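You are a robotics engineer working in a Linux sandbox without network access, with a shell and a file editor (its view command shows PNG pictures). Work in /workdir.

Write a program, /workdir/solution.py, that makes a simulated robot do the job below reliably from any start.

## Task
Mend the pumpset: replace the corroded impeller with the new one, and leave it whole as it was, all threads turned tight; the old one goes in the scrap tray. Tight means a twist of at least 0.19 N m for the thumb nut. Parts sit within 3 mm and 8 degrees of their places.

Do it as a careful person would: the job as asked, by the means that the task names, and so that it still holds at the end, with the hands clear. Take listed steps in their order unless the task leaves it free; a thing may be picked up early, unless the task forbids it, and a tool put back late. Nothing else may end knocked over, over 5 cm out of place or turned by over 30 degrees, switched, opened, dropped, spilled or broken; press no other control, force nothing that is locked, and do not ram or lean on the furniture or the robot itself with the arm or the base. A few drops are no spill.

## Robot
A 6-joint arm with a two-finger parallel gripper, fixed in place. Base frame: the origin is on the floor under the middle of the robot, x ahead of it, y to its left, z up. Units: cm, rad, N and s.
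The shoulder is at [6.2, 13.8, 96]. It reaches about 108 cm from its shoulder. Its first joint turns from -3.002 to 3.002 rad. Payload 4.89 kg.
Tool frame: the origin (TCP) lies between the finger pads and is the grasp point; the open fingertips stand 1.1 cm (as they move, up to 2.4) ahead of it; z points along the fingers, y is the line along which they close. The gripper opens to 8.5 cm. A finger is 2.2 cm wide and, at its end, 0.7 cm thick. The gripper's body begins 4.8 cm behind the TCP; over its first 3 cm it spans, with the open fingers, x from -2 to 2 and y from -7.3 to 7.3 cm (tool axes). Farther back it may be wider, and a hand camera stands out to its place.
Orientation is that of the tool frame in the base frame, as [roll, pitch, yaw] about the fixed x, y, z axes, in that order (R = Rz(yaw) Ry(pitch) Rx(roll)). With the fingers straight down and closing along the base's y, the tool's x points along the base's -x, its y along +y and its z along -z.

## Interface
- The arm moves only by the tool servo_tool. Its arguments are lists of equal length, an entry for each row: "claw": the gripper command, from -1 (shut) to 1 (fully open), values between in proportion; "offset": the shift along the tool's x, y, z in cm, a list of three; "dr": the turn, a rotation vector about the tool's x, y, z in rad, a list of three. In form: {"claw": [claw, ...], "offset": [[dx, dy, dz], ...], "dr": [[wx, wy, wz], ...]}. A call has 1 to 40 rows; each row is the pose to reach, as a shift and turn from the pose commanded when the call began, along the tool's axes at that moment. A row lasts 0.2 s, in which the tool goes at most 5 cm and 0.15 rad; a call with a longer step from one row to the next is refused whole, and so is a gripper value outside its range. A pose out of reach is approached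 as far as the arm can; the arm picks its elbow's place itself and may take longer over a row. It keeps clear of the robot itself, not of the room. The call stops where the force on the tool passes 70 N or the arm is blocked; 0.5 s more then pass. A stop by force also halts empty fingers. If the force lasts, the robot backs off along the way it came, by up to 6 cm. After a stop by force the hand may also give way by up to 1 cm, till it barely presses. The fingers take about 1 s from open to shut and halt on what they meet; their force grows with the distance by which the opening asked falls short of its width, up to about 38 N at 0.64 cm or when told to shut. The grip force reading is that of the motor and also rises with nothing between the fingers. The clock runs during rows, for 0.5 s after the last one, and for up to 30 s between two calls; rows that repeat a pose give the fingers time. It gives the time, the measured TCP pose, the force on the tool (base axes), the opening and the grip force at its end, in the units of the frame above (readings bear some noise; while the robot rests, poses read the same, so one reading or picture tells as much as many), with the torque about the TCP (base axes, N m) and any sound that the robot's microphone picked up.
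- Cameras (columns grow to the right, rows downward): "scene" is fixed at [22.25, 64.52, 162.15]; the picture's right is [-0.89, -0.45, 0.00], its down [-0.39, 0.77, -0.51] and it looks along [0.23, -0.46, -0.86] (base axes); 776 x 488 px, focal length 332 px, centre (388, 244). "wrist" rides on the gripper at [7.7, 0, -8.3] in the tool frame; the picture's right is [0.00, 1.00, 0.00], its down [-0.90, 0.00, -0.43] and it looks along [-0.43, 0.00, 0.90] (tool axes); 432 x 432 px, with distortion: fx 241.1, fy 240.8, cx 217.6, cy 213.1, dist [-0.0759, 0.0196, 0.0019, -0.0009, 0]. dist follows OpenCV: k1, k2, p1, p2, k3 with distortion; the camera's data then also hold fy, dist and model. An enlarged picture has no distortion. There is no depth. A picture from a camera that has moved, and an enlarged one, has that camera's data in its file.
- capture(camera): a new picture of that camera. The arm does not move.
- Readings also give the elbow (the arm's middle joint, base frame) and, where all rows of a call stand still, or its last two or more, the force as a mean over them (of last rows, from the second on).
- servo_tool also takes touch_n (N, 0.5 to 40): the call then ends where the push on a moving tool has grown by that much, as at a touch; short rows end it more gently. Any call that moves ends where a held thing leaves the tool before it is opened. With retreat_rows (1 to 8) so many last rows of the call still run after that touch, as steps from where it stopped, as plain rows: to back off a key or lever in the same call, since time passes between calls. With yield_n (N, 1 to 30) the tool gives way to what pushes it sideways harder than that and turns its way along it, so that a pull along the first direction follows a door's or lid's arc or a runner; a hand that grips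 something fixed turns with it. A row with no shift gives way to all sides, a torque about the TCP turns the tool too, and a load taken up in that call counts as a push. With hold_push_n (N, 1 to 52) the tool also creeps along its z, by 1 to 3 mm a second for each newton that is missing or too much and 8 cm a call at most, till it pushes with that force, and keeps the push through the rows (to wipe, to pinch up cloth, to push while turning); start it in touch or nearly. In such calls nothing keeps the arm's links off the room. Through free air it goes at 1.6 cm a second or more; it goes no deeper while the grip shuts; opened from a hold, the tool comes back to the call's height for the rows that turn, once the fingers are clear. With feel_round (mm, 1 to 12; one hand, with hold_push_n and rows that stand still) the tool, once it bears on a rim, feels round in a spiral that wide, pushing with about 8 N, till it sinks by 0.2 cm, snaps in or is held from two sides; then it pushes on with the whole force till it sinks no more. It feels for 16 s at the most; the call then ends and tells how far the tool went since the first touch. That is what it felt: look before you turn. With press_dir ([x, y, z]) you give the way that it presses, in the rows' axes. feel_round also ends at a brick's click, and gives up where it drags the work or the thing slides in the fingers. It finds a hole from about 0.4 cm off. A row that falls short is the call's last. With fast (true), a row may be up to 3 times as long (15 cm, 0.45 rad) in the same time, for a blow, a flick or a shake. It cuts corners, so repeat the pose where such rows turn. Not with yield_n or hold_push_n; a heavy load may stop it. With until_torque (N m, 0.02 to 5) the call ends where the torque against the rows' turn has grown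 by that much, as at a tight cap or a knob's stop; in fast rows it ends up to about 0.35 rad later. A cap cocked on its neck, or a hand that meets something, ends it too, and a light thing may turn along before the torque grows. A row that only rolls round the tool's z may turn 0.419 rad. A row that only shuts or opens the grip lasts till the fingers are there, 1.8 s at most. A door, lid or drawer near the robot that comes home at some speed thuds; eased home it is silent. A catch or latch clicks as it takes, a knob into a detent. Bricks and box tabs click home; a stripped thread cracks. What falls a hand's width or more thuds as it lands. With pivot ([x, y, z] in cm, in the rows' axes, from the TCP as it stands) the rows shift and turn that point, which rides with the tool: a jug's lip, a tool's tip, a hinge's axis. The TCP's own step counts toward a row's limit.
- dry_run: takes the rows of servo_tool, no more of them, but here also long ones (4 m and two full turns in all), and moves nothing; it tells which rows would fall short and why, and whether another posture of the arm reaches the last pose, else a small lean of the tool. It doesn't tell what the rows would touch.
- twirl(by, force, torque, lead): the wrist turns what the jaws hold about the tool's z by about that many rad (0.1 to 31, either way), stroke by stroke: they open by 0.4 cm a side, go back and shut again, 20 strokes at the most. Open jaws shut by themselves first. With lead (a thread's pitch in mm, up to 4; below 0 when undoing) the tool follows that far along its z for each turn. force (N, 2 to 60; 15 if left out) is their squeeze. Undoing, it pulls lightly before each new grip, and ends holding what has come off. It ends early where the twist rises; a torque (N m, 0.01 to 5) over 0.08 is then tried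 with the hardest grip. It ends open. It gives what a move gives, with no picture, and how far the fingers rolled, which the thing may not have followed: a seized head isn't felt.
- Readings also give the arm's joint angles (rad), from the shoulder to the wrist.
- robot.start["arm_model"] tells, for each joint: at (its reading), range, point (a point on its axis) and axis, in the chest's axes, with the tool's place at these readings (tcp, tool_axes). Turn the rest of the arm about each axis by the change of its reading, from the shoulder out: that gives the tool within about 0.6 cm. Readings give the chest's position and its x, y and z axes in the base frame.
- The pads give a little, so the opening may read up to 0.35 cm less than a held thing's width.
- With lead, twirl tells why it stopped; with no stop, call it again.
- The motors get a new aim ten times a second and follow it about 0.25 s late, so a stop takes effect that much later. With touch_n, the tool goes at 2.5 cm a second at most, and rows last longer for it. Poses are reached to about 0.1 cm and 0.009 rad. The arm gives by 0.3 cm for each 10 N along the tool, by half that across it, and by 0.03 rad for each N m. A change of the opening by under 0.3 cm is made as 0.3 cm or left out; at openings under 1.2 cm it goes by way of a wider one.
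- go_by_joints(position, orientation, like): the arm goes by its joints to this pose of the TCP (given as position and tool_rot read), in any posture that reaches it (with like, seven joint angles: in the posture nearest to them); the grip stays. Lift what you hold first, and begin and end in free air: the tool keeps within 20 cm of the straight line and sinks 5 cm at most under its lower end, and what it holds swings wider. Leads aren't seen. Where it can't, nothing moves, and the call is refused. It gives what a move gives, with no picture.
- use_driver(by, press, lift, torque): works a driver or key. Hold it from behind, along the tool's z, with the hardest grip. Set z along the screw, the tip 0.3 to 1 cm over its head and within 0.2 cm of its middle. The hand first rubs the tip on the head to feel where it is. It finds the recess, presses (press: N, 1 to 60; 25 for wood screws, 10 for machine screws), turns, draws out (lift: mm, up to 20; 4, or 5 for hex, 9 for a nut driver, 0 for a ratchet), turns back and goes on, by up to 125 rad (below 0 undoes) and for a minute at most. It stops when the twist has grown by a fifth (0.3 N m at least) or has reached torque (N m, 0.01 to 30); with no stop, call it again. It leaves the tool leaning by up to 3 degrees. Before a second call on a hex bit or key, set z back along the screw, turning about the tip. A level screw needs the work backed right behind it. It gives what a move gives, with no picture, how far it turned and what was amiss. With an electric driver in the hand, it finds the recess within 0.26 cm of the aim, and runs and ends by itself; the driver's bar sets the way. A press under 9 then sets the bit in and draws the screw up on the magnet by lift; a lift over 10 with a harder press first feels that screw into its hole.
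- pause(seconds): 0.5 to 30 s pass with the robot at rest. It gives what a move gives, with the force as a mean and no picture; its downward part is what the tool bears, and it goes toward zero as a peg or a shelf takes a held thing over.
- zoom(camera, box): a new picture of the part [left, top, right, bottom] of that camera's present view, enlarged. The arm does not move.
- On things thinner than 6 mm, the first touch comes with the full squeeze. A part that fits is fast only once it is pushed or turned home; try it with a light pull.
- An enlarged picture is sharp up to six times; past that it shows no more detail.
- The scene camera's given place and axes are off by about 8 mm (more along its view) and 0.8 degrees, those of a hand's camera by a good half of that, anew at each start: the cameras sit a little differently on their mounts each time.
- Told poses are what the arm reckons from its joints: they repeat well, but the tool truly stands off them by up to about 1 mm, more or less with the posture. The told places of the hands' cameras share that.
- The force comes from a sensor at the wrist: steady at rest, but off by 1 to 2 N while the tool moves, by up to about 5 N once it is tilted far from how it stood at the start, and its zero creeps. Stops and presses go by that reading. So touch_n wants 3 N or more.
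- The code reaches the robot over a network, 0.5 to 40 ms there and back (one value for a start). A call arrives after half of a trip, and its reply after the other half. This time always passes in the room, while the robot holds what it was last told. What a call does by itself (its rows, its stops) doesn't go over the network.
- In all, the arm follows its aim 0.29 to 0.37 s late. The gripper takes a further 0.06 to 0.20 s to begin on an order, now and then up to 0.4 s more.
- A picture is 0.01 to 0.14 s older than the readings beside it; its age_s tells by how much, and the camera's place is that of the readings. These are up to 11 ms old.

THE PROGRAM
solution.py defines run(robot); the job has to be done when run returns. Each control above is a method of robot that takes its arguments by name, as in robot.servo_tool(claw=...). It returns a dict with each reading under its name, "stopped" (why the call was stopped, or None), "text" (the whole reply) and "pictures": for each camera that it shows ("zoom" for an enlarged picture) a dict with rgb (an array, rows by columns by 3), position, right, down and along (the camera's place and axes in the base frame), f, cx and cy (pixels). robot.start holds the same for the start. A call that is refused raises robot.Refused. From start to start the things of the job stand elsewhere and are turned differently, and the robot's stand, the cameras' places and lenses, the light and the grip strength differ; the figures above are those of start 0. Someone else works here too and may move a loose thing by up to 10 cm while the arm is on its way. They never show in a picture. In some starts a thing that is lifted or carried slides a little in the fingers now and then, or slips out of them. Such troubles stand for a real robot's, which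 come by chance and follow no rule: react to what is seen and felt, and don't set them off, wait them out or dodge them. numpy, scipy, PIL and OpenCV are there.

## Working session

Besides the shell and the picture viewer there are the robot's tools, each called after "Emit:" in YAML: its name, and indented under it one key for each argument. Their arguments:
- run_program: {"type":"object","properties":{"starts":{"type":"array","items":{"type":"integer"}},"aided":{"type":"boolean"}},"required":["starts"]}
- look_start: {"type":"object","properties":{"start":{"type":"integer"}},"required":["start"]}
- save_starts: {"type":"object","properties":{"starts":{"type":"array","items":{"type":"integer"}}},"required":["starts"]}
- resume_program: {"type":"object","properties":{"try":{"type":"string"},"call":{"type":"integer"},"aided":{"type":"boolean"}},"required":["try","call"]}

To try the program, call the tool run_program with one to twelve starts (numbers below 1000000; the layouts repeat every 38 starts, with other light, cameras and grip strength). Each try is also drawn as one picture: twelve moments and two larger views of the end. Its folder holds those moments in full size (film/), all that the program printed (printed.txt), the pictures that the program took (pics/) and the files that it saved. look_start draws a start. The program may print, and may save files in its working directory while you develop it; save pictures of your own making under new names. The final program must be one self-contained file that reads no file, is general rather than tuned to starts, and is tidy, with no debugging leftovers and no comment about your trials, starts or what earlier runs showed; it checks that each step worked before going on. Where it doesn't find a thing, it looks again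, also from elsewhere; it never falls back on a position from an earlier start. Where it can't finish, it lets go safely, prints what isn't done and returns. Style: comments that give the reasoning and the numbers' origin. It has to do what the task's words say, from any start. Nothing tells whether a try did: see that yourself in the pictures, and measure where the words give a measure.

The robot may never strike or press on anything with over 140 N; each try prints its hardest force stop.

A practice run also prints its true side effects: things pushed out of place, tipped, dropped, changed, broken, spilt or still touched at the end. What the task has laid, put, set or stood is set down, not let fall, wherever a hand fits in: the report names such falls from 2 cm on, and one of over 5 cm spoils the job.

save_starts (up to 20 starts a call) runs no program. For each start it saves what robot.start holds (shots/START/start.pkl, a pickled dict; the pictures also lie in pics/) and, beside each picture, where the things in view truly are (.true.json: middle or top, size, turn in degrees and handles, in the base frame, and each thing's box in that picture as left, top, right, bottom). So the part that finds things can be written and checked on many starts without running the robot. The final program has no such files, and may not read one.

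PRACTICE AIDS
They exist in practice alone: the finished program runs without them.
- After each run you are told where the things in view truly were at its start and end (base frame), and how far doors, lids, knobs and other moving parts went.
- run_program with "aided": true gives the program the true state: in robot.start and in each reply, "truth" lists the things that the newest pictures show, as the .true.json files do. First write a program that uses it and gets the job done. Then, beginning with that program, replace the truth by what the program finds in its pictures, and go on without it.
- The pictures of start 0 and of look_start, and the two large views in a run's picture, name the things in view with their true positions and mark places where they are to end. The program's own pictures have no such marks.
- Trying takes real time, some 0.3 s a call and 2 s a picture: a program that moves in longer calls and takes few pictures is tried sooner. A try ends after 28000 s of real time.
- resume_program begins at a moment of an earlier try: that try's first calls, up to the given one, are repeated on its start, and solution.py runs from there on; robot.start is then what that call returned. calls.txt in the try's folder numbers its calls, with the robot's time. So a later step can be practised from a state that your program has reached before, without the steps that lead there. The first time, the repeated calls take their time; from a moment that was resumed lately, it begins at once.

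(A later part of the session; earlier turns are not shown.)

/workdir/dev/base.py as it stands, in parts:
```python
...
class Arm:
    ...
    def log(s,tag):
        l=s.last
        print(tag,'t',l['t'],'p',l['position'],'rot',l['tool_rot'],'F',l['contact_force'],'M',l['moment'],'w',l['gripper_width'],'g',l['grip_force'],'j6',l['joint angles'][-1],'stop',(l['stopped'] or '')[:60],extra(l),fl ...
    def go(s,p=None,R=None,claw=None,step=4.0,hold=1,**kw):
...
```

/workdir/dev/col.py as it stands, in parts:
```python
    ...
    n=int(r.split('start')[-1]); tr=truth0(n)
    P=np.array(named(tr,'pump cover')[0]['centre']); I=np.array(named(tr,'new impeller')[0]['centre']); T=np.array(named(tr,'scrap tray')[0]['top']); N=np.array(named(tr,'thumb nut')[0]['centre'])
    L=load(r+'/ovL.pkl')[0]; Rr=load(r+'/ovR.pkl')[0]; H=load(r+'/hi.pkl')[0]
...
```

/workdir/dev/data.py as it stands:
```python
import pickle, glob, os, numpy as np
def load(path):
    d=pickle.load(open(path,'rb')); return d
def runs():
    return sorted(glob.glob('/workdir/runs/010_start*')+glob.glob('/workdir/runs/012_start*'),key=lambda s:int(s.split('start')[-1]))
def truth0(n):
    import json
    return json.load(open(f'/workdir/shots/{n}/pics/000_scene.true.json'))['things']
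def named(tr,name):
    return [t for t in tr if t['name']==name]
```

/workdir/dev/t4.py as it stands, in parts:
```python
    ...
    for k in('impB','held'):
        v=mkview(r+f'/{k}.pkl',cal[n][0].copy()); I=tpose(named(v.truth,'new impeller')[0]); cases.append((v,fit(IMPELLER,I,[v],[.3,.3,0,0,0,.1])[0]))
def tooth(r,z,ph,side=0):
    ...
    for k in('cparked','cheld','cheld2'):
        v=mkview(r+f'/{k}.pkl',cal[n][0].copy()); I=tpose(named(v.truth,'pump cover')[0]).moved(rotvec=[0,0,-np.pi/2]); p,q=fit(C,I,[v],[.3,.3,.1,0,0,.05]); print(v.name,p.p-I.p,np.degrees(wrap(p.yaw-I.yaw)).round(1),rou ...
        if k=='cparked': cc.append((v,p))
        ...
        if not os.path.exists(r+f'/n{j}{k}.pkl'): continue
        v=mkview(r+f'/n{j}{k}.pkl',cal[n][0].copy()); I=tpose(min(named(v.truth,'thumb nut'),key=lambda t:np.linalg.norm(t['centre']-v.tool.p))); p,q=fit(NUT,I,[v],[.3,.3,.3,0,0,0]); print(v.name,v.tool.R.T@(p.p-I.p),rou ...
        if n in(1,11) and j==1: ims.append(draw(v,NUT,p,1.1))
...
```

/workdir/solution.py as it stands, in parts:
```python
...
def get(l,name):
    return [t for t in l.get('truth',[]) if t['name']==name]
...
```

View /workdir/dev/m.jpg

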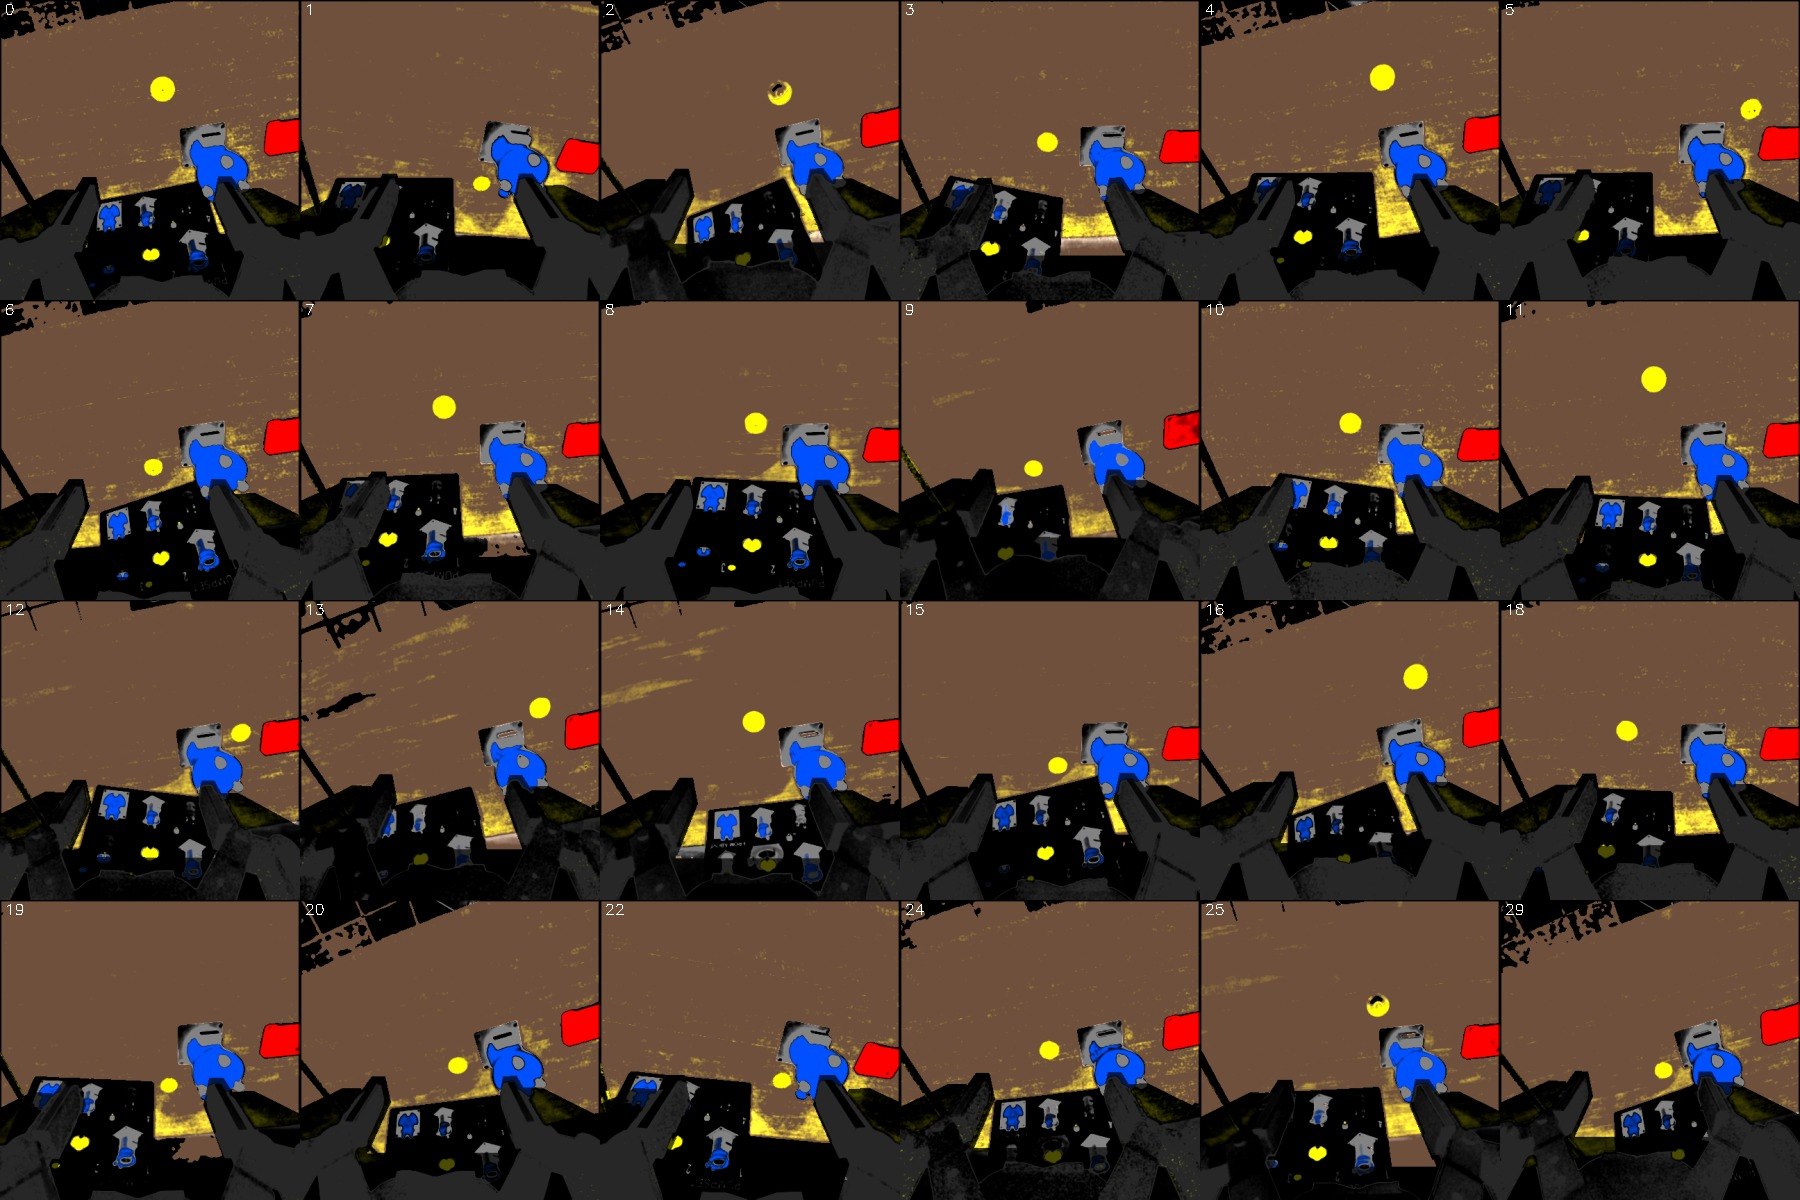

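```bash
cd /workdir/dev && cat > t6.py <<'EOF'
from dbg import *
rows=[]
for n in range(38):
    tr=truth0(n); r=lambda p:np.hypot(p[0]-6,p[1])
    rows.append((round(max(r(t['centre']) for t in named(tr,'thumb nut')),1),n,round(r(named(tr,'pump cover')[0]['centre']),1),round(r(named(tr,'new impeller')[0]['centre']),1),round(r(named(tr,'scrap tray')[0]['top']),1),round(float(np.linalg.norm(np.subtract(named(tr,'pump cover')[0]['centre'],named(tr,'new impeller')[0]['centre'])[:2])),1)))
for x in sorted(rows)[::-1]: print(*x,sep='\t')
EOF
python3 t6.py; cat ../runs/011_start8/calls.txt | sed -n '1,8p;20,34p' | cut -c1-260; ls ../runs/011_start8/pics | head -5; grep -h -i "stop" ../runs/00[4-9]_start0/printed.txt | cut -c1-300 | grep -v "stop  " | head
```

```text
87.9	32	85.0	68.7	86.3	24.4
87.2	24	84.4	85.6	87.4	16.7
87.0	7	84.4	72.3	90.3	21.3
86.8	14	84.2	75.5	88.7	17.1
86.8	6	84.2	91.4	88.7	17.3
86.8	0	84.3	66.1	88.7	21.7
85.4	19	82.7	97.4	89.0	18.1
82.7	36	79.8	67.5	87.6	12.4
82.7	27	79.8	66.1	87.6	17.8
82.7	18	79.8	74.8	87.6	24.2
82.7	15	79.8	86.6	87.6	16.3
82.7	10	79.8	71.9	87.6	17.5
82.7	3	79.8	77.3	87.6	17.3
82.3	9	79.5	88.3	82.5	24.1
82.2	37	79.5	73.4	82.5	15.4
82.0	30	79.4	60.4	85.7	19.0
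82.0	11	79.4	59.3	85.7	24.6
81.7	33	79.3	70.8	84.0	29.6
81.7	31	79.3	67.0	84.0	29.4
81.7	12	79.3	77.8	84.0	13.5
78.0	29	75.0	83.5	76.6	14.9
78.0	20	75.0	80.9	76.6	15.1
77.8	8	74.8	66.6	83.1	16.9
77.7	5	74.8	67.8	83.1	17.8
77.2	34	74.5	74.4	77.7	13.5
77.2	28	74.5	74.6	77.7	26.2
77.2	23	74.5	70.6	77.7	14.8
77.2	16	74.5	55.4	77.7	19.9
77.2	13	74.5	65.3	77.7	15.5
77.2	2	74.5	58.0	77.7	17.4
77.1	25	74.4	60.4	81.0	15.5
77.0	35	74.4	60.0	81.1	22.6
75.7	22	72.0	84.5	85.6	14.4
72.3	26	69.5	82.7	72.9	18.2
72.1	21	69.4	74.8	76.4	15.9
71.7	17	69.3	57.4	74.5	18.1
71.7	4	69.2	48.3	74.6	21.4
59.9	1	56.2	70.3	70.8	16.3
1 3.1 s servo_tool
2 4.4 s servo_tool
3 6.5 s servo_tool
4 10.8 s servo_tool
5 14.8 s servo_tool
6 18.9 s servo_tool
7 22.8 s servo_tool
8 26.9 s servo_tool
20 67.9 s servo_tool
21 69.6 s servo_tool
22 71.5 s servo_tool
23 71.5 s zoom
24 74.7 s servo_tool
25 76.4 s servo_tool
26 77.9 s servo_tool
27 78.0 s zoom
28 79.7 s servo_tool
29 81.6 s servo_tool
30 82.9 s servo_tool
31 85.0 s servo_tool
32 89.1 s servo_tool
33 93.0 s servo_tool
34 97.3 s servo_tool
000_scene.json
000_scene.png
000_wrist.json
000_wrist.png
027_zoom.json
a t 3.4 p [65.45, 57.04, 112.01] rot [3.14, 0.005, -2.386] F [0.4, -0.1, 0.5] M [0.02, 0.06, 0.0] w 8.51 g 0.1 j6 -0.155 stop None
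a t 4.9 p [65.54, 57.06, 100.04] rot [3.14, 0.004, -2.386] F [0.0, -0.1, 0.3] M [0.01, -0.01, 0.0] w 8.51 g 0.1 j6 -0.155 stop None
b t 6.7 p [59.66, 51.56, 99.96] rot [3.138, 0.51, -2.386] F [1.8, -0.5, -1.6] M [0.13, 0.13, 0.09] w 8.51 g 0.0 j6 -0.18 stop None
b t 8.8 p [79.18, 42.51, 104.02] rot [3.14, 0.606, -2.389] F [1.3, -0.2, -1.4] M [0.09, 0.04, 0.07] w 8.51 g 0.1 j6 -0.386 stop None
a t 3.4 p [62.75, 55.71, 100.0] rot [3.138, -0.002, -2.354] F [0.2, -0.2, 0.5] M [0.03, 0.02, 0.0] w 3.89 g 0.1 j6 -0.182 stop None
a t 4.8 p [62.77, 55.73, 94.2] rot [3.138, 0.0, -2.354] F [0.2, 0.1, 0.4] M [-0.01, 0.02, 0.01] w 3.89 g 0.0 j6 -0.182 stop None
shut t 6.5 p [62.75, 55.75, 94.22] rot [3.138, 0.0, -2.354] F [0.0, 0.4, 1.1] M [0.06, 0.22, -0.01] w 2.6 g 37.7 j6 -0.182 stop None
stopped: it has come off its thread and is still held
a t 3.2 p [62.75, 55.76, 97.99] rot [3.141, 0.004, -2.353] F [0.3, -0.2, 0.4] M [0.02, 0.03, 0.01] w 3.89 g 0.1 j6 -0.182 stop None
a t 4.5 p [62.76, 55.77, 94.22] rot [3.14, 0.005, -2.355] F [0.4, -0.2, 0.0] M [0.02, 0.05, 0.02] w 3.89 g 0.0 j6 -0.18 stop None
```

Create /workdir/dev/core.py:
```python
"""Mend the pumpset: swap its corroded impeller for the new one.

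The pump stands upright on a bench. Three thumb nuts hold its cover down on three studs, and under
the cover the impeller is a push fit on a square shaft. The program

  1. finds the pump, calibrates the hand camera on it and finds the new impeller and free bench,
  2. undoes the nuts, lifts the cover and parks them on the bench,
  3. pulls the old impeller and sets it down in the scrap tray,
  4. presses the new one home, puts the cover back, runs the nuts on and tightens them.

Things are found roughly by colour and then exactly by fitting their outlines to the picture, also
while they are in the fingers. A step that fails is tried again from a fresh look.
Units: cm, rad, N and N m.
"""
import cv2
import numpy as np
from scipy.spatial.transform import Rotation

UP = np.array([0.0, 0.0, 1.0])
FLAT = np.array([1.0, 1.0, 0.0])


class Mishap(Exception):
    """A step went wrong in a way that a new try may mend."""


# ---------------------------------------------------------------------------------------- geometry

def turn(rotvec):
    return Rotation.from_rotvec(rotvec).as_matrix()


def unit(v):
    return v / np.linalg.norm(v, axis=-1, keepdims=True)


def apart(a, b):
    """Level distance between points."""
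    return np.linalg.norm((a - b) * FLAT, axis=-1)


def wrap(angle):
    return (angle + np.pi) % (2 * np.pi) - np.pi


def ramp(value, low, high):
    return np.clip((value - low) / (high - low), 0, 1)


def tipping(a, b):
    """The smallest turn, as a rotation vector, that takes direction a to direction b."""
    axis = np.cross(a, b)
    sine = np.linalg.norm(axis)
    return axis / max(sine, 1e-9) * np.arctan2(sine, a @ b)


def circle(radius, z=0.0, count=24, phase=0.0):
    a = phase + np.arange(count) * 2 * np.pi / count
    return np.c_[radius * np.cos(a), radius * np.sin(a), np.full(count, z)]


def disc(radius, z=0.0):
    return np.vstack([circle(radius * share, z, count) for share, count in ((0.3, 4), (0.6, 8), (0.85, 14))])


def grid(half, step):
    line = np.arange(-round(half / step), round(half / step) + 1) * step
    x, y = np.meshgrid(line, line)
    return np.c_[x.ravel(), y.ravel(), np.zeros(x.size)]


class Pose:
    """A place p and axes R. Calling it takes points from its own frame to the outer one."""

    def __init__(self, p, R=np.eye(3)):
        self.p, self.R = np.array(p, float), np.array(R, float)

    def __call__(self, points):
        return points @ self.R.T + self.p

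    def __matmul__(self, other):
        return Pose(self(other.p), self.R @ other.R)

    def inv(self):
        return Pose(-self.R.T @ self.p, self.R.T)

    def moved(self, shift=(0, 0, 0), rotvec=(0, 0, 0)):
        return Pose(self.p + shift, turn(rotvec) @ self.R)

    def spun(self, angle):
        """Turned about its own z."""
        return Pose(self.p, self.R @ turn(UP * angle))

    def at(self, z):
        return Pose(self.p * FLAT + UP * z, self.R)

    def level(self):
        """Stood upright by the smallest turn."""
        return self.moved(rotvec=tipping(self.R[:, 2], UP))

    @property
    def lean(self):
        return np.arccos(min(1.0, abs(self.R[2, 2])))


# ---------------------------------------------------------------------------------------- the parts
# Sizes are measured from enlarged pictures of the parts. Each part's frame is the middle of its foot.

ALWAYS, NEAR, FAR = 0, 1, -1  # an edge shows: always, where its wall faces the camera, or where it doesn't


def ring(radius, z, count, side=ALWAYS, at=(0, 0, 0), phase=0.0):
    """Points of a round edge, as rows of place, outward direction and side."""
    out = circle(1, 0, count, phase)
    return np.c_[out * radius + UP * z + at, out, np.full(count, side)]


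def square(width, z):
    return np.array([[*((out / 2 + np.cross(UP, out) * share) * width + UP * z), *out, ALWAYS]
                     for out in circle(1, 0, 4) for share in np.linspace(-0.4, 0.4, 12)])


class Shape:
    """The edges of a thing, and the upright cylinders (x, y, radius, foot, top) that it is made of."""

    def __init__(self, edges, solids):
        self.edges, self.solids = np.vstack(edges), np.array(solids, float)

    def plus(self, other, places):
        return Shape([self.edges] + [other.edges + [x, y, z, 0, 0, 0, 0] for x, y, z in places],
                     np.vstack([self.solids] + [other.solids + [x, y, 0, z, z] for x, y, z in places]))

    def outline(self, view, pose):
        """The edge points that the camera sees, their pixels, and the edge's normal in the picture."""
        points, out, side = self.edges[:, :3], self.edges[:, 3:6], self.edges[:, 6]
        sight = pose.inv()(view.camera().p) - points
        keep = side * np.sum(sight * out, 1) >= 0
        for x, y, radius, foot, top in self.solids:
            # Within the cylinder's height, how near to its axis does the line of sight pass?
            low, high = np.sort(np.clip(([[foot], [top]] - points[:, 2]) / sight[:, 2], 0, 1), 0)
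            axis, flat = [x, y] - points[:, :2], sight[:, :2]
            nearest = np.clip(np.sum(axis * flat, 1) / (np.sum(flat * flat, 1) + 1e-9), low, high)
            keep &= (high - low < 1e-3) | (np.linalg.norm(axis - nearest[:, None] * flat, axis=1) > radius - 0.05)
        points, out = points[keep], out[keep]
        px = view.project(pose(points))
        along = unit(view.project(pose(points + 0.01 * np.cross(UP, out))) - px)
        return points, px, along[:, ::-1] * [1, -1]


STUDS = circle(4.7, 0, 3)
PLATE_TOP, BOSS_TOP = 0.7, 2.35  # of the cover
STUD_TOP = 1.9                   # over the flange that the cover lies on
FLANGE = 16.2                    # over the bench
PITCH = 0.1                      # of the studs' right-hand thread
THREAD = 0.62                    # a nut rises this far before it is off: 6.2 turns
SHAFT_TOP = 2.0                  # over the impeller's seat; the fit is tight over the last 1.3
TRAY = np.array([7.0, 5.5, 0.0])  # half its outer length and width
TRAY_FLOOR, TRAY_RIM = 0.4, 2.5

NUT = Shape([ring(1.27, 2.4, 36), ring(1.26, 1.2, 36, NEAR), ring(0.3, 2.4, 20)], [(0, 0, 1.26, 1.2, 2.4)])
PLATE = Shape([ring(5.79, 0.57, 96, FAR), ring(1.5, BOSS_TOP, 32), ring(1.67, 1.0, 32, NEAR)],
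              [(0, 0, 5.7, 0, 0.57), (0, 0, 1.67, 1.0, 2.2)])
COVER = Shape([PLATE.edges, ring(5.68, PLATE_TOP, 96, NEAR)] + [ring(0.34, PLATE_TOP, 24, at=s) for s in STUDS],
              PLATE.solids)
CLOSED_PUMP = PLATE.plus(NUT, STUDS + UP * PLATE_TOP)
# The bore, the hub's top and foot, and the roots and tips of the 36 vanes.
IMPELLER = Shape([square(0.86, 2.4), ring(1.0, 2.4, 32), ring(1.1, 1.0, 32, NEAR), ring(1.25, 0.8, 32, NEAR),
                  ring(2.35, 0.8, 36, phase=np.pi / 36), ring(2.95, 0.8, 36)],
                 [(0, 0, 2.3, 0, 0.8), (0, 0, 1.1, 1.0, 2.3)])


class Part:
    """A loose part: how it looks, how it is gripped, and where it is believed to be."""

    def __init__(self, name, colour, shape, radius, width, tips, folds):
        self.name, self.colour, self.shape, self.radius = name, colour, shape, radius
        self.width = width  # across the knob that the fingers take
        self.tips = tips    # height of the fingertips over its foot, as deep as is clear of what is below
        self.folds = folds  # it looks and fits the same after 1 / folds of a turn
        self.pose = self.seat = None
        self.grip = None    # its pose in the tool's frame while it is held

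    def stands(self, pose):
        """The poses in which the part lies just as in this one, least turned from its present one first."""
        poses = [pose.spun(2 * np.pi * k / self.folds) for k in range(self.folds)]
        return poses if self.pose is None else sorted(poses, key=lambda p: -p.R[:, 0] @ self.pose.R[:, 0])


# ---------------------------------------------------------------------------------------- seeing

def tip_length(opening):
    """How far the fingertips stand ahead of the TCP: they swing on an arc, from 1.1 open to 2.4 shut."""
    return np.sqrt(5.7 ** 2 - (opening / 2 - 0.6) ** 2) - 3.29


class View:
    """A picture with its camera. mount is the camera's offset from its told pose: shift, then turn."""

    def __init__(self, picture, mount):
        self.told = Pose(picture["position"], np.c_[picture["right"], picture["down"], picture["along"]])
        self.focal = np.array([picture["f"], picture.get("fy", picture["f"])])
        self.centre = np.array([picture["cx"], picture["cy"]])
        self.dist = np.array(picture.get("dist", np.zeros(5)))
        self.mount = mount
        # In logarithms, edges and hues are the same in light and in shade; 12 keeps the grain of blacks down.
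        self.log = np.log(cv2.GaussianBlur(picture["rgb"].astype(np.float32), (0, 0), 0.8) + 12)
        self.seen = np.zeros(self.log.shape[:2], np.uint8)
        self.seen[2:-2, 2:-2] = 1
        self.maps = {}

    def camera(self, mount=None):
        mount = self.mount if mount is None else mount
        return self.told @ Pose(mount[:3], turn(mount[3:]))

    def project(self, points, mount=None):
        q = self.camera(mount).inv()(points)
        xy = q[..., :2] / np.maximum(q[..., 2:], 0.01)
        if self.dist.any():
            k1, k2, p1, p2, k3 = self.dist
            x, y = np.clip(xy[..., 0], -3, 3), np.clip(xy[..., 1], -3, 3)
            r2 = np.minimum(x * x + y * y, 2.5)  # the lens model holds only as far as the picture's corners
            k = 1 + r2 * (k1 + r2 * (k2 + r2 * k3))
            xy = np.stack([x * k + 2 * p1 * x * y + p2 * (r2 + 2 * x * x),
                           y * k + 2 * p2 * x * y + p1 * (r2 + 2 * y * y)], -1)
        return xy * self.focal + self.centre

    def scale(self, points):
        """Pixels per cm at these points."""
        return self.focal[0] / np.maximum(self.camera().inv()(points)[..., 2], 1.0)

    @staticmethod
    def read(image, px):
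        col = np.clip(px[..., 0] + 0.5, 0, image.shape[1] - 1).astype(int)
        row = np.clip(px[..., 1] + 0.5, 0, image.shape[0] - 1).astype(int)
        return image[row, col]

    def paint(self, image, corners, value):
        cv2.fillConvexPoly(image, cv2.convexHull(self.project(corners).round().astype(np.int32)), value)

    def hide_hand(self, tool, opening):
        """Leaves out the pixels that show the gripper's pads, links and palm."""
        y, tip = opening / 2 - 0.03, tip_length(opening) + 0.05
        pad = [(x, y + out, z) for x in (-1.15, 1.15) for out in (0, 0.9) for z in (tip, tip - 4)]
        link = [(x, y + out, z) for x in (-1.9, 1.9)
                for out, z in ((0.6, tip - 2.4), (1.6, tip - 2.4), (0.2, -6), (5.5, -6))]
        palm = [(x, out, -5.0) for x in (-4, 2) for out in (0, 6)]
        for corners in (pad, link, palm):
            for side in (1, -1):
                self.paint(self.seen, tool(np.array(corners) * [1, side, 1]), 0)

    def colour(self, name):
        """How well, from 0 to 1, each pixel matches a colour. The bench's wood is the reference for the light."""
        if not self.maps:
            r, g, b = np.moveaxis(self.log, 2, 0)
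            warm, yellow = r - b, 2 * g - r - b
            plain = (self.seen > 0) & (warm > 0.2) & (warm < 0.9) & (r - g < 0.42) & (g > 4.1)
            warmer, yellower, lighter = (c - np.median(c[plain] if plain.any() else c) for c in (warm, yellow, g))
            wood = (np.abs(warmer) < 0.33) & (np.abs(yellower) < 0.16) & (lighter > -0.8)
            self.maps = {"blue": ramp(-warm, 0.35, 0.7),
                         "red": ramp(r - g, 0.6, 0.85),
                         "green": ramp(g - r, 0.1, 0.25) * ramp(g - b, 0.0, 0.1),
                         "brass": ramp(yellower, 0.06, 0.22) * ramp(warm, -0.05, 0.1),
                         "black": ramp(-lighter, 0.4, 0.85) * ramp(-np.abs(warmer + 0.55), -0.45, -0.25),
                         "wood": cv2.medianBlur(wood.astype(np.uint8), 5)}  # without the seams between planks
        return self.maps[name]

    def spots(self, template, places, yaws=(0.0,), least=0.3, count=4):
        """The best few distinct poses for a template of (points, colour, weight), with their scores."""
        places = places[self.read(self.seen, self.project(places)) > 0]
        scores = np.zeros((len(yaws), len(places)))
        for row, yaw in zip(scores, yaws):
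            for points, colour, weight in template:
                px = self.project(places[:, None] + points @ turn(UP * yaw).T)
                seen = self.read(self.seen, px)
                matches = np.sum(self.read(self.colour(colour), px) * seen, 1)
                row += weight * matches / np.maximum(seen.sum(1), 0.7 * len(points))
        found, size = [], np.linalg.norm(template[0][0][:, :2], axis=1).max()
        while len(found) < count and scores.size and scores.max() > least:
            k, i = np.unravel_index(scores.argmax(), scores.shape)
            # The scores have a flat top, so take its middle.
            top = (scores[k] > scores[k, i] - 0.03) & (apart(places, places[i]) < size)
            found.append((scores[k, i], Pose(places[top].mean(0)).spun(yaws[k])))
            scores[:, apart(places, places[i]) < 1.5 * size] = 0
        return found

    def room(self, points, ignore=None):
        """How far each point is at least from anything, judged by the bare bench that shows behind it.

        It is negative where no bench shows. The part to be ignored counts as bench."""
        bare = self.colour("wood") & self.seen
        if ignore:
            self.paint(bare, ignore.pose(np.vstack([circle(ignore.radius + 0.6, z) for z in (0, 2.4)])), 1)
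        depth = cv2.distanceTransform(bare, cv2.DIST_L2, 5) - cv2.distanceTransform(1 - bare, cv2.DIST_L2, 5)
        return self.read(depth, self.project(points)) / self.scale(points)

    def edges(self, px, normal, reach):
        """Along each normal, the distance in pixels to the likeliest edge, its strength, and if it is in sight."""
        steps = np.arange(-np.ceil(2 * reach) - 2, np.ceil(2 * reach) + 3) / 2
        line = px[:, None] + steps[:, None] * normal[:, None]
        along = normal[:, None, ::-1] * [1, -1]
        profile = np.mean([cv2.remap(self.log, (line + s * along).astype(np.float32), None, cv2.INTER_LINEAR)
                           for s in (-1.5, 0, 1.5)], 0)
        slope = np.linalg.norm(profile[:, 2:] - profile[:, :-2], axis=2)
        before, here, after, steps = slope[:, :-2], slope[:, 1:-1], slope[:, 2:], steps[2:-2]
        merit = np.sqrt(here) * (here >= before) * (here > after) * np.exp(-(steps / reach) ** 2)
        best = np.arange(len(px)), merit.argmax(1)
        vertex = (before - after)[best] / np.minimum((before - 2 * here + after)[best], -1e-6) / 4
        return (steps[best[1]] + np.clip(vertex, -0.25, 0.25), here[best] * (merit[best] > 0),
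                self.read(self.seen, line).all(1))


def fit(shape, pose, views, spread, mount_spread=(0,) * 6, reach=0.3):
    """Fits a shape's outline to the views by robust least squares, seeking edges from reach down to 0.06 cm.

    spread tells how far the pose may be off (x, y, z and turns about them; 0 is fixed), and mount_spread
    the same for the views' common mount, which is then corrected in place.
    Returns the support, which is the share of the outline that lies on an edge, and the pose."""
    sigma = np.r_[spread, mount_spread].astype(float)
    free, x, mount = np.flatnonzero(sigma), np.zeros(12), views[0].mount.copy()
    for reach in np.geomspace(reach, 0.06, 3 + int(8 * reach)):
        now, rows = pose.moved(x[:3], x[3:6]), []
        for view in views:
            points, px, normal = shape.outline(view, now)
            scale = view.scale(now.p)
            miss, strength, seen = view.edges(px, normal, max(2.0, reach * scale))
            slopes = [np.sum((view.project(pose.moved(y[:3], y[3:6])(points), mount + y[6:]) - px) * normal, 1) / 1e-4
                      for y in x + 1e-4 * np.eye(12)[free]]
            rows.append(np.c_[ramp(strength, 0.025, 0.07), miss / scale, np.transpose(slopes) / scale][seen])
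        rows = np.vstack(rows)
        if len(rows) < 30:
            return 0.0, now
        weight, miss, J, step = rows[:, 0], rows[:, 1], rows[:, 2:], np.zeros(len(free))
        for _ in range(6):
            w = weight / (1 + (2.5 * (miss - J @ step) / reach) ** 2) / 0.1 ** 2  # neighbours err alike: 0.1 cm each
            step = np.linalg.solve(J.T * w @ J + np.diag(sigma[free] ** -2.0),
                                   J.T @ (w * miss) - x[free] / sigma[free] ** 2)
        x[free] += step
        views[0].mount[:] = mount + x[6:]
    return float(np.mean(weight * (np.abs(miss - J @ step) < 0.045))), pose.moved(x[:3], x[3:6])


def best_fit(shape, poses, view, spread):
    return max((fit(shape, pose, [view], spread) for pose in poses), key=lambda result: result[0])


SURE = 0.68  # support: a true fit has 0.8 to 1, a false one under 0.6


# ---------------------------------------------------------------------------------------- the arm

class Arm:
    """Moves in the base frame, and raises Mishap when a move is blocked or the load is lost."""

    def __init__(self, robot):
        self.robot, self.state = robot, robot.start
        self.shoulder = np.add(robot.start["chest position"], robot.start["arm_model"]["point"][0])
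        self.aim, self.claw, self.held = self.pose, 1.0, None

    @property
    def pose(self):
        return Pose(self.state["position"], Rotation.from_euler("xyz", self.state["tool_rot"]).as_matrix())

    @property
    def opening(self):
        return self.state["gripper_width"]

    def posture(self, tool):
        """For a tool pose: the first joint, the last joint, the spare reach, and the corners of the wrist.

        By the arm model the wrist runs 24.2 back from the TCP, 10 inward and 12.8 to the right to the
        forearm's end, and upper arm and forearm are together 81.7 long."""
        corner = tool.p - 24.2 * tool.R[:, 2]
        dx, dy, _ = corner - self.shoulder
        swing = np.arctan2(dy, dx) - np.arcsin(min(1.0, 12.8 / np.hypot(dx, dy)))
        left = np.array([-np.sin(swing), np.cos(swing), 0])
        inward = unit(np.cross(left, tool.R[:, 2]))
        end = corner + 10 * inward - 12.8 * left
        roll = np.arctan2(-tool.R[:, 1] @ inward, tool.R[:, 0] @ inward)
        return swing, roll, 81.7 - np.linalg.norm(end - self.shoulder), np.array([corner, corner + 10 * inward, end])

    def reaches(self, tool):
        _, roll, spare, _ = self.posture(tool)
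        return spare > 0.3 and abs(roll) < 2.9  # the last joint ends at 3.05

    def down(self, p, roll=0.0):
        """The tool straight down at p with the last joint at roll; at 0 the camera is on the robot's side."""
        tool = Pose(p, np.diag([-1.0, 1.0, -1.0]))
        return tool.spun(roll - self.posture(tool)[1])

    def raised(self, tool, z):
        """The pose lifted to z at least, and drawn toward the robot as far as that height asks."""
        tool = tool.at(max(z, tool.p[2]))
        while self.posture(tool)[2] < 0.3 and apart(tool.p, self.shoulder) > 40:
            tool = tool.moved(0.2 * unit((self.shoulder - tool.p) * FLAT))
        return tool

    def send(self, offsets, turns, claws=None, **stop):
        """One servo call; tells whether it ended early at the touch or twist that was asked for."""
        self.state = self.robot.servo_tool(claw=claws or [self.claw] * len(offsets), offset=np.array(offsets).tolist(),
                                           dr=np.array(turns).tolist(), **stop)
        stopped = self.state["stopped"]
        self.aim = self.pose if stopped else self.aim @ Pose(offsets[-1], turn(turns[-1]))
        if self.held and self.opening < self.held.width - 1.2:
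            part, self.held = self.held, None
            part.pose = Pose(self.aim.p, part.pose.R).level()
            raise Mishap(f"the {part.name} slipped out of the fingers")
        if stopped and not stop:
            raise Mishap(f"the arm was stopped: {stopped}")
        return bool(stopped)

    def move(self, goal, step=3.5, touch=None):
        """Goes straight to goal at step cm a row, or till the force has grown by touch; tells if it has."""
        start = self.aim
        lean = tipping(start.R[:, 2], goal.R[:, 2])
        rest = (turn(lean) @ start.R).T @ goal.R
        twist = np.arctan2(rest[1, 0], rest[0, 0])
        # Of the two ways round, take the one on which the last joint stays within its range.
        (swing0, roll0, *_), (swing1, roll1, *_) = self.posture(start), self.posture(goal)
        twist += 2 * np.pi * round((roll1 - roll0 - wrap(swing1 - swing0) - twist) / (2 * np.pi))
        angle = np.linalg.norm(lean) + abs(twist)
        rows = int(max(np.linalg.norm(goal.p - start.p) / step, angle / 0.14)) + 1
        shares = np.r_[np.arange(1, rows + 1) / rows, 1, 1]  # the arm lags by two rows
        path = [start.moved((goal.p - start.p) * s, lean * s).spun(twist * s) for s in shares]
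        size = 40 if angle < 3 else 20  # a rotation vector tells no more than half a turn
        for first in range(0, len(path), size):
            steps = [self.aim.inv() @ pose for pose in path[first:first + size]]
            if self.send([s.p for s in steps], [Rotation.from_matrix(s.R).as_rotvec() for s in steps],
                         **({"touch_n": touch} if touch else {})):
                return True
        return False

    def settle(self, goal):
        """Goes to goal in free air and takes out what error the readings still show."""
        self.move(goal)
        self.aim = self.pose
        if np.linalg.norm(self.aim.p - goal.p) > 0.03:
            self.move(goal)

    def open(self, width):
        self.held, self.claw = None, width / 4.25 - 1
        self.send([np.zeros(3)] * 2, [np.zeros(3)] * 2)

    def shut(self):
        self.open(0.0)

    def stroke(self, width, roll, feed=0.0, rate=0.41, torque=None):
        """Sets the fingers, then rolls the last joint to roll while going feed along the tool.

        Tells whether the twist grew by torque on the way. Rows that only roll may turn 0.419 rad."""
        self.claw = width / 4.25 - 1
        angle = roll - self.posture(self.aim)[1]
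        rows = int(abs(angle) / rate) + 1
        shares = np.arange(rows + 1) / rows
        return self.send(np.outer(shares, UP * feed), np.outer(shares, UP * angle),
                         **({"until_torque": torque} if torque else {}))


def hand_balls(opening):
    """Balls (x, y, z, radius) in the tool's frame that hold the fingers, the gripper and its camera."""
    y, tip = opening / 2, tip_length(opening)
    finger = [(x, y + 0.38, tip - back, 0.42) for x in (-0.7, 0, 0.7) for back in (0.42, 1.2)]
    finger += [(0, y + 0.7, tip - 3, 1.3), (0, y + 1.0, tip - 5.2, 1.6), (0, 2.5 + 0.65 * y, -6.5, 2.0)]
    body = [(0, 0, -8, 3.5), (0, 0, -11.5, 3.9), (4.5, 0, -11, 2.5), (8.5, 0, -10, 3.5)]
    return np.vstack([finger, np.multiply(finger, [1, -1, 1, 1]), body])


# ---------------------------------------------------------------------------------------- the job

SWING = 2.7       # a stroke rolls the last joint from one side to the other by this much
NUT_OPEN = 3.4    # clears the nut's corners (2.6) and still passes the cover's boss
TIGHT = 0.31      # N m: well over the 0.19 asked, and half of the twist at which the fingers slip
TRIES = 5


class Job:
    def __init__(self, robot):
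        self.robot, self.arm = robot, Arm(robot)
        self.mount = np.zeros(6)
        self.first_tool, self.first_view = self.arm.pose, View(robot.start["pictures"]["wrist"], self.mount)
        self.bench = 74.0  # a usual bench height, for the first search; touching the pump gives the true one
        self.pump = None   # the middle of its flange, with x toward a stud
        self.overviews = []
        self.nuts = [Part("thumb nut", "black", NUT, 1.3, 2.5, 0.55, 12) for _ in STUDS]
        self.cover = Part("cover", "blue", COVER, 5.8, 3.3, 1.05, 3)
        self.old = Part("corroded impeller", "green", IMPELLER, 2.95, 2.2, 1.05, 4)
        self.new = Part("new impeller", "brass", IMPELLER, 2.95, 2.2, 1.05, 4)
        self.parts = self.nuts + [self.cover, self.old, self.new]
        self.tray = None

    # ------------------------------------------------------------------ getting about

    @property
    def transit(self):
        """A TCP height at which a held part, even one that has slid, passes over the pump's nuts."""
        return self.bench + FLANGE + 9.2

    def travel(self, goal):
        """Up, across and down."""
        for pose in (self.arm.raised(self.arm.aim, self.transit), self.arm.raised(goal, self.transit), goal):
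            step = self.arm.aim.inv() @ pose
            if np.linalg.norm(step.p) > 0.05 or np.trace(step.R) < 2.9999:
                self.arm.move(pose)

    def hover(self, point, height, roll=0.0):
        """Brings the camera over a point, with the TCP at this height over the bench."""
        place = self.arm.raised(self.arm.down(point * FLAT), self.bench + height).p
        self.travel(self.arm.down(place, roll))

    def obstacles(self, but):
        """The pump and the other parts as upright cylinders (x, y, radius, top)."""
        x, y, z = self.pump.p
        # Its ports and terminal box reach out 8.3 below the flange, its base plate's corners 10.
        solids = [(x, y, 5.8, z), (x, y, 8.3, z - 1.2), (x, y, 10.0, self.bench + 1.5)]
        solids += [(*stud[:2], 0.3, z + STUD_TOP) for stud in self.pump(STUDS)]
        for part in self.parts:
            if part is not but and part.pose is not None:
                solids += [(*part.pose.p[:2], radius, part.pose.p[2] + top) for _, _, radius, _, top in part.shape.solids]
        return np.array(solids)

    def clearance(self, tool, opening, part):
        """The least gap that hand and wrist keep to the bench, pump and other parts on the way down to tool."""
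        gaps, balls, solids = [], hand_balls(opening), self.obstacles(part)
        top = self.arm.raised(tool, self.transit).p
        for share in (0, 0.15, 0.3, 0.6):
            pose = tool.moved((top - tool.p) * share)
            # The wrist and forearm are tubes of radius 4.8 from the gripper's back toward the shoulder.
            corners = np.vstack([pose(-15 * UP), self.arm.posture(pose)[3]])
            corners = np.vstack([corners, corners[-1] + 15 * unit(self.arm.shoulder - corners[-1])])
            tubes = np.vstack([np.linspace(a, b, 4) for a, b in zip(corners, corners[1:])])
            centres, radii = np.vstack([pose(balls[:, :3]), tubes]), np.r_[balls[:, 3], [4.8] * len(tubes)]
            out = np.linalg.norm(centres[:, None, :2] - solids[:, :2], axis=2) - solids[:, 2]
            over = centres[:, 2:] - solids[:, 3]
            gap = np.where((out > 0) & (over > 0), np.hypot(out, over), np.maximum(out, over)).min(1)
            gaps.append(np.min(np.minimum(gap, centres[:, 2] - self.bench) - radii))
        return min(gaps)

    # ------------------------------------------------------------------ looking

    def look(self, at=None, radius=0.0):
        """A picture from the hand camera: whole, or enlarged round a point."""
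        if at is None:
            picture = self.robot.capture(camera="wrist")["pictures"]["wrist"]
        else:
            # The camera rides on the tool, so the first picture's camera tells where the point shows now.
            point, size = (self.first_tool @ self.arm.pose.inv())(at), len(self.first_view.seen)
            half = np.clip(radius * self.first_view.scale(point), size / 12, size / 2)
            middle = np.clip(self.first_view.project(point), half, size - half)
            box = np.r_[middle - half, middle + half].round().astype(int).tolist()
            picture = self.robot.zoom(camera="wrist", box=box)["pictures"]["zoom"]
        view = View(picture, self.mount)
        view.hide_hand(self.arm.pose, self.arm.opening)
        return view

    def look_around(self, near=None):
        """Yields whole pictures: from over a likely place, then from all round the pump."""
        inward = self.arm.down(self.pump.p).R[:, 0]
        aside = np.cross(UP, inward)
        stations = [] if near is None else [(near, 31, 0.0)]
        stations += [(self.pump.p + inward * a + aside * b, height, roll) for a, b, height, roll in (
            (14, 16, 40, 0), (14, -16, 40, 0), (0, 18, 34, 1.6), (0, -18, 34, -1.6), (0, 0, 40, 2.7),
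            (30, 0, 40, 0), (14, 36, 40, 0), (14, -36, 40, 0))]
        for point, height, roll in stations:
            self.hover(point, height, roll)
            view = self.look()
            if self.arm.held:
                part = self.arm.held
                view.paint(view.seen, (self.arm.pose @ part.grip)(circle(part.radius + 0.5, 0.5)), 0)
            yield view

    def examine(self, part, guess, slack=0.35):
        """Fits a part near a guess in an enlarged picture; its pose, or None if it isn't there."""
        view = self.look(guess(UP * 1.2), 1.15 * part.radius + 1 + slack)
        spread = [0.5, 0.5, 0.15, 0.015, 0.015, 0.1 * (part.shape is not NUT)]
        _, pose = best_fit(part.shape, [guess.moved(s) for s in grid(slack, 0.35)], view, spread)
        # Seeds are so close that the cover's holes and the impeller's vanes move by less than their width.
        seeds = {COVER: 24, IMPELLER: 18, NUT: 1}[part.shape]
        support, pose = best_fit(part.shape, [pose.spun(2 * np.pi * k / part.folds / seeds) for k in range(seeds)],
                                 view, spread)
        return part.stands(pose)[0] if support > SURE else None

    def spot(self, part, view):
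        """Seeks a part in a whole picture, on the bench and on top of the pump; True if it is found."""
        template = [(disc(part.radius), part.colour, 1.0), (circle(part.radius + 1.0), part.colour, -1.0)]
        middle = 1.9 if part.shape is NUT else 0.7  # the height at which it is widest
        on_bench = view.camera().p * FLAT + UP * self.bench + grid(45, 0.3 + part.radius / 12)
        on_pump = self.pump.p + UP * (PLATE_TOP if part.shape is NUT else 0) + grid(6, 0.2)
        spots = [spot for places in (on_bench, on_pump) for spot in view.spots(template, places + UP * middle, least=0.2)]
        near = self.pump.p if part.pose is None else part.pose.p
        for _, pose in sorted(spots, key=lambda spot: apart(spot[1].p, near) / 100 - spot[0])[:5]:
            guess = pose.moved(-UP * middle)
            twins = [other for other in self.parts if other is not part and other.colour == part.colour]
            if all(np.linalg.norm(other.pose.p - guess.p) > 1.8 for other in twins):
                found = self.examine(part, guess)
                if found:
                    part.pose = found
                    return True
        return False

    def find(self, part):
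        """Finds a part wherever it is now."""
        for view in self.look_around(None if part.pose is None else part.pose.p):
            if self.spot(part, view):
                return view
        raise Mishap(f"the {part.name} is nowhere to be seen")

    def spot_tray(self, view):
        """Seeks the red scrap tray in a whole picture; True if it is found."""
        border = np.array([p for p in grid(1, 0.25) if np.abs(p).max() == 1])
        template = [(border * (TRAY - 0.6), "red", 0.6), (grid(1, 0.5) * (TRAY - 2), "red", 0.4),
                    (border * (TRAY + 1.2), "red", -1.0)]
        places = view.camera().p * FLAT + UP * (self.bench + TRAY_RIM) + grid(40, 2)
        for _, rough in view.spots([(disc(4), "red", 1.0)], places, least=0.6, count=2):
            for _, pose in view.spots(template, rough.p + grid(4, 0.4), np.arange(0, np.pi, np.pi / 18), 0.7, 1):
                self.tray = pose.at(self.bench + TRAY_FLOOR)
                return True
        return False

    def find_tray(self):
        if not any(map(self.spot_tray, self.look_around(self.tray and self.tray.p))):
            raise Mishap("the scrap tray is nowhere to be seen")

    def inspect(self):
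        """Measures how the held part sits in the fingers; it may have slid, and then mostly downward."""
        part, tool = self.arm.held, self.arm.pose
        guess = tool @ part.grip
        view = self.look(guess(UP * 1.2), 1.15 * part.radius + 1.2)
        spread = [0.12, 0.12, 0.5, 0.015, 0.015, 0.05 * (part.shape is not NUT)]
        support, pose = best_fit(part.shape, [guess.moved(UP * z) for z in (0, -0.3, -0.6, -0.9, -1.2, 0.3, 0.6)],
                                 view, spread)
        if support < SURE:
            raise Mishap(f"the {part.name} is not as it should be in the fingers")
        part.pose, part.grip = pose, tool.inv() @ pose

    def is_seated(self, part, height=0.0, within=0.15):
        """Looks from just over its seat whether the part lies there, height over its final place."""
        self.arm.move(self.arm.raised(self.arm.aim, part.seat.p[2] + 7.5))
        view = self.look(part.seat(UP * 1.2), 1.15 * part.radius + 1.2)
        seat = part.stands(part.seat)[0]
        spread = [0.05, 0.05, 1.0, 0.03, 0.03, 0.05 * (part.shape is not NUT)]
        support, pose = best_fit(part.shape, [seat.moved(UP * z) for z in np.arange(0, 2.1, 0.3)], view, spread)
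        if support > SURE:
            part.pose = pose
        return (support > SURE and apart(pose.p, seat.p) < 0.22 and pose.p[2] < seat.p[2] + height + within
                and pose.lean < 0.08)

    # ------------------------------------------------------------------ finding the pump

    def find_pump(self):
        """Finds the pump roughly: a blue disc, and from the hand also its three black nuts."""
        plate = [(disc(5.8, PLATE_TOP), "blue", 1.0), (circle(8.0, PLATE_TOP), "blue", -0.7)]
        whole = plate + [(np.vstack([disc(1.1, 2.6) + stud for stud in STUDS]), "black", 1.0)]
        places = self.arm.shoulder * FLAT + UP * (self.bench + FLANGE) + grid(100, 1.0)
        places = places[np.abs(apart(places, self.arm.shoulder) - 65) < 35]
        scene = View(self.robot.start["pictures"]["scene"], np.zeros(6))
        stations = [pose.p for _, pose in scene.spots(plate, places, least=0.2, count=3)]
        # Should the scene camera not show it, sweep the hand camera round the robot's front.
        stations += [self.arm.shoulder + turn(UP * a) @ [62, 0, 0] for a in (0.0, 0.7, 1.4, 2.1, -0.7, -1.4)]
        for point in stations:
            self.hover(point, 37)
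            for _, rough in self.look().spots(plate, places, least=0.35, count=2):
                self.hover(rough.p, 32)
                view = self.look()
                for _, pose in view.spots(whole, rough.p + grid(3.5, 0.25), np.arange(0, 2.09, 0.07), 0.9, 1):
                    view = self.look(pose.p, 8.5)
                    support, pose = fit(CLOSED_PUMP, pose, [view], [1, 1, 1.5, 0, 0, 0.1], reach=0.7)
                    if support > 0.5:  # lower than SURE, as the camera isn't calibrated yet
                        return pose
        raise Mishap("the pump is nowhere to be seen")

    def measure_pump(self):
        """Measures the pump to a fraction of a millimetre, and with it the hand camera's true mount.

        Seen with the hand at three rolls, an error in the mount goes round with the hand while the pump
        stays put, so the two can be told apart. Only their heights can't; a touch on the boss gives that."""
        self.mount[:] = 0
        self.arm.open(8.5)
        rough = self.find_pump()
        views, seeming = [self.look(rough.p, 8.5)], []
        for roll in (2.09, -2.09, 0.0):
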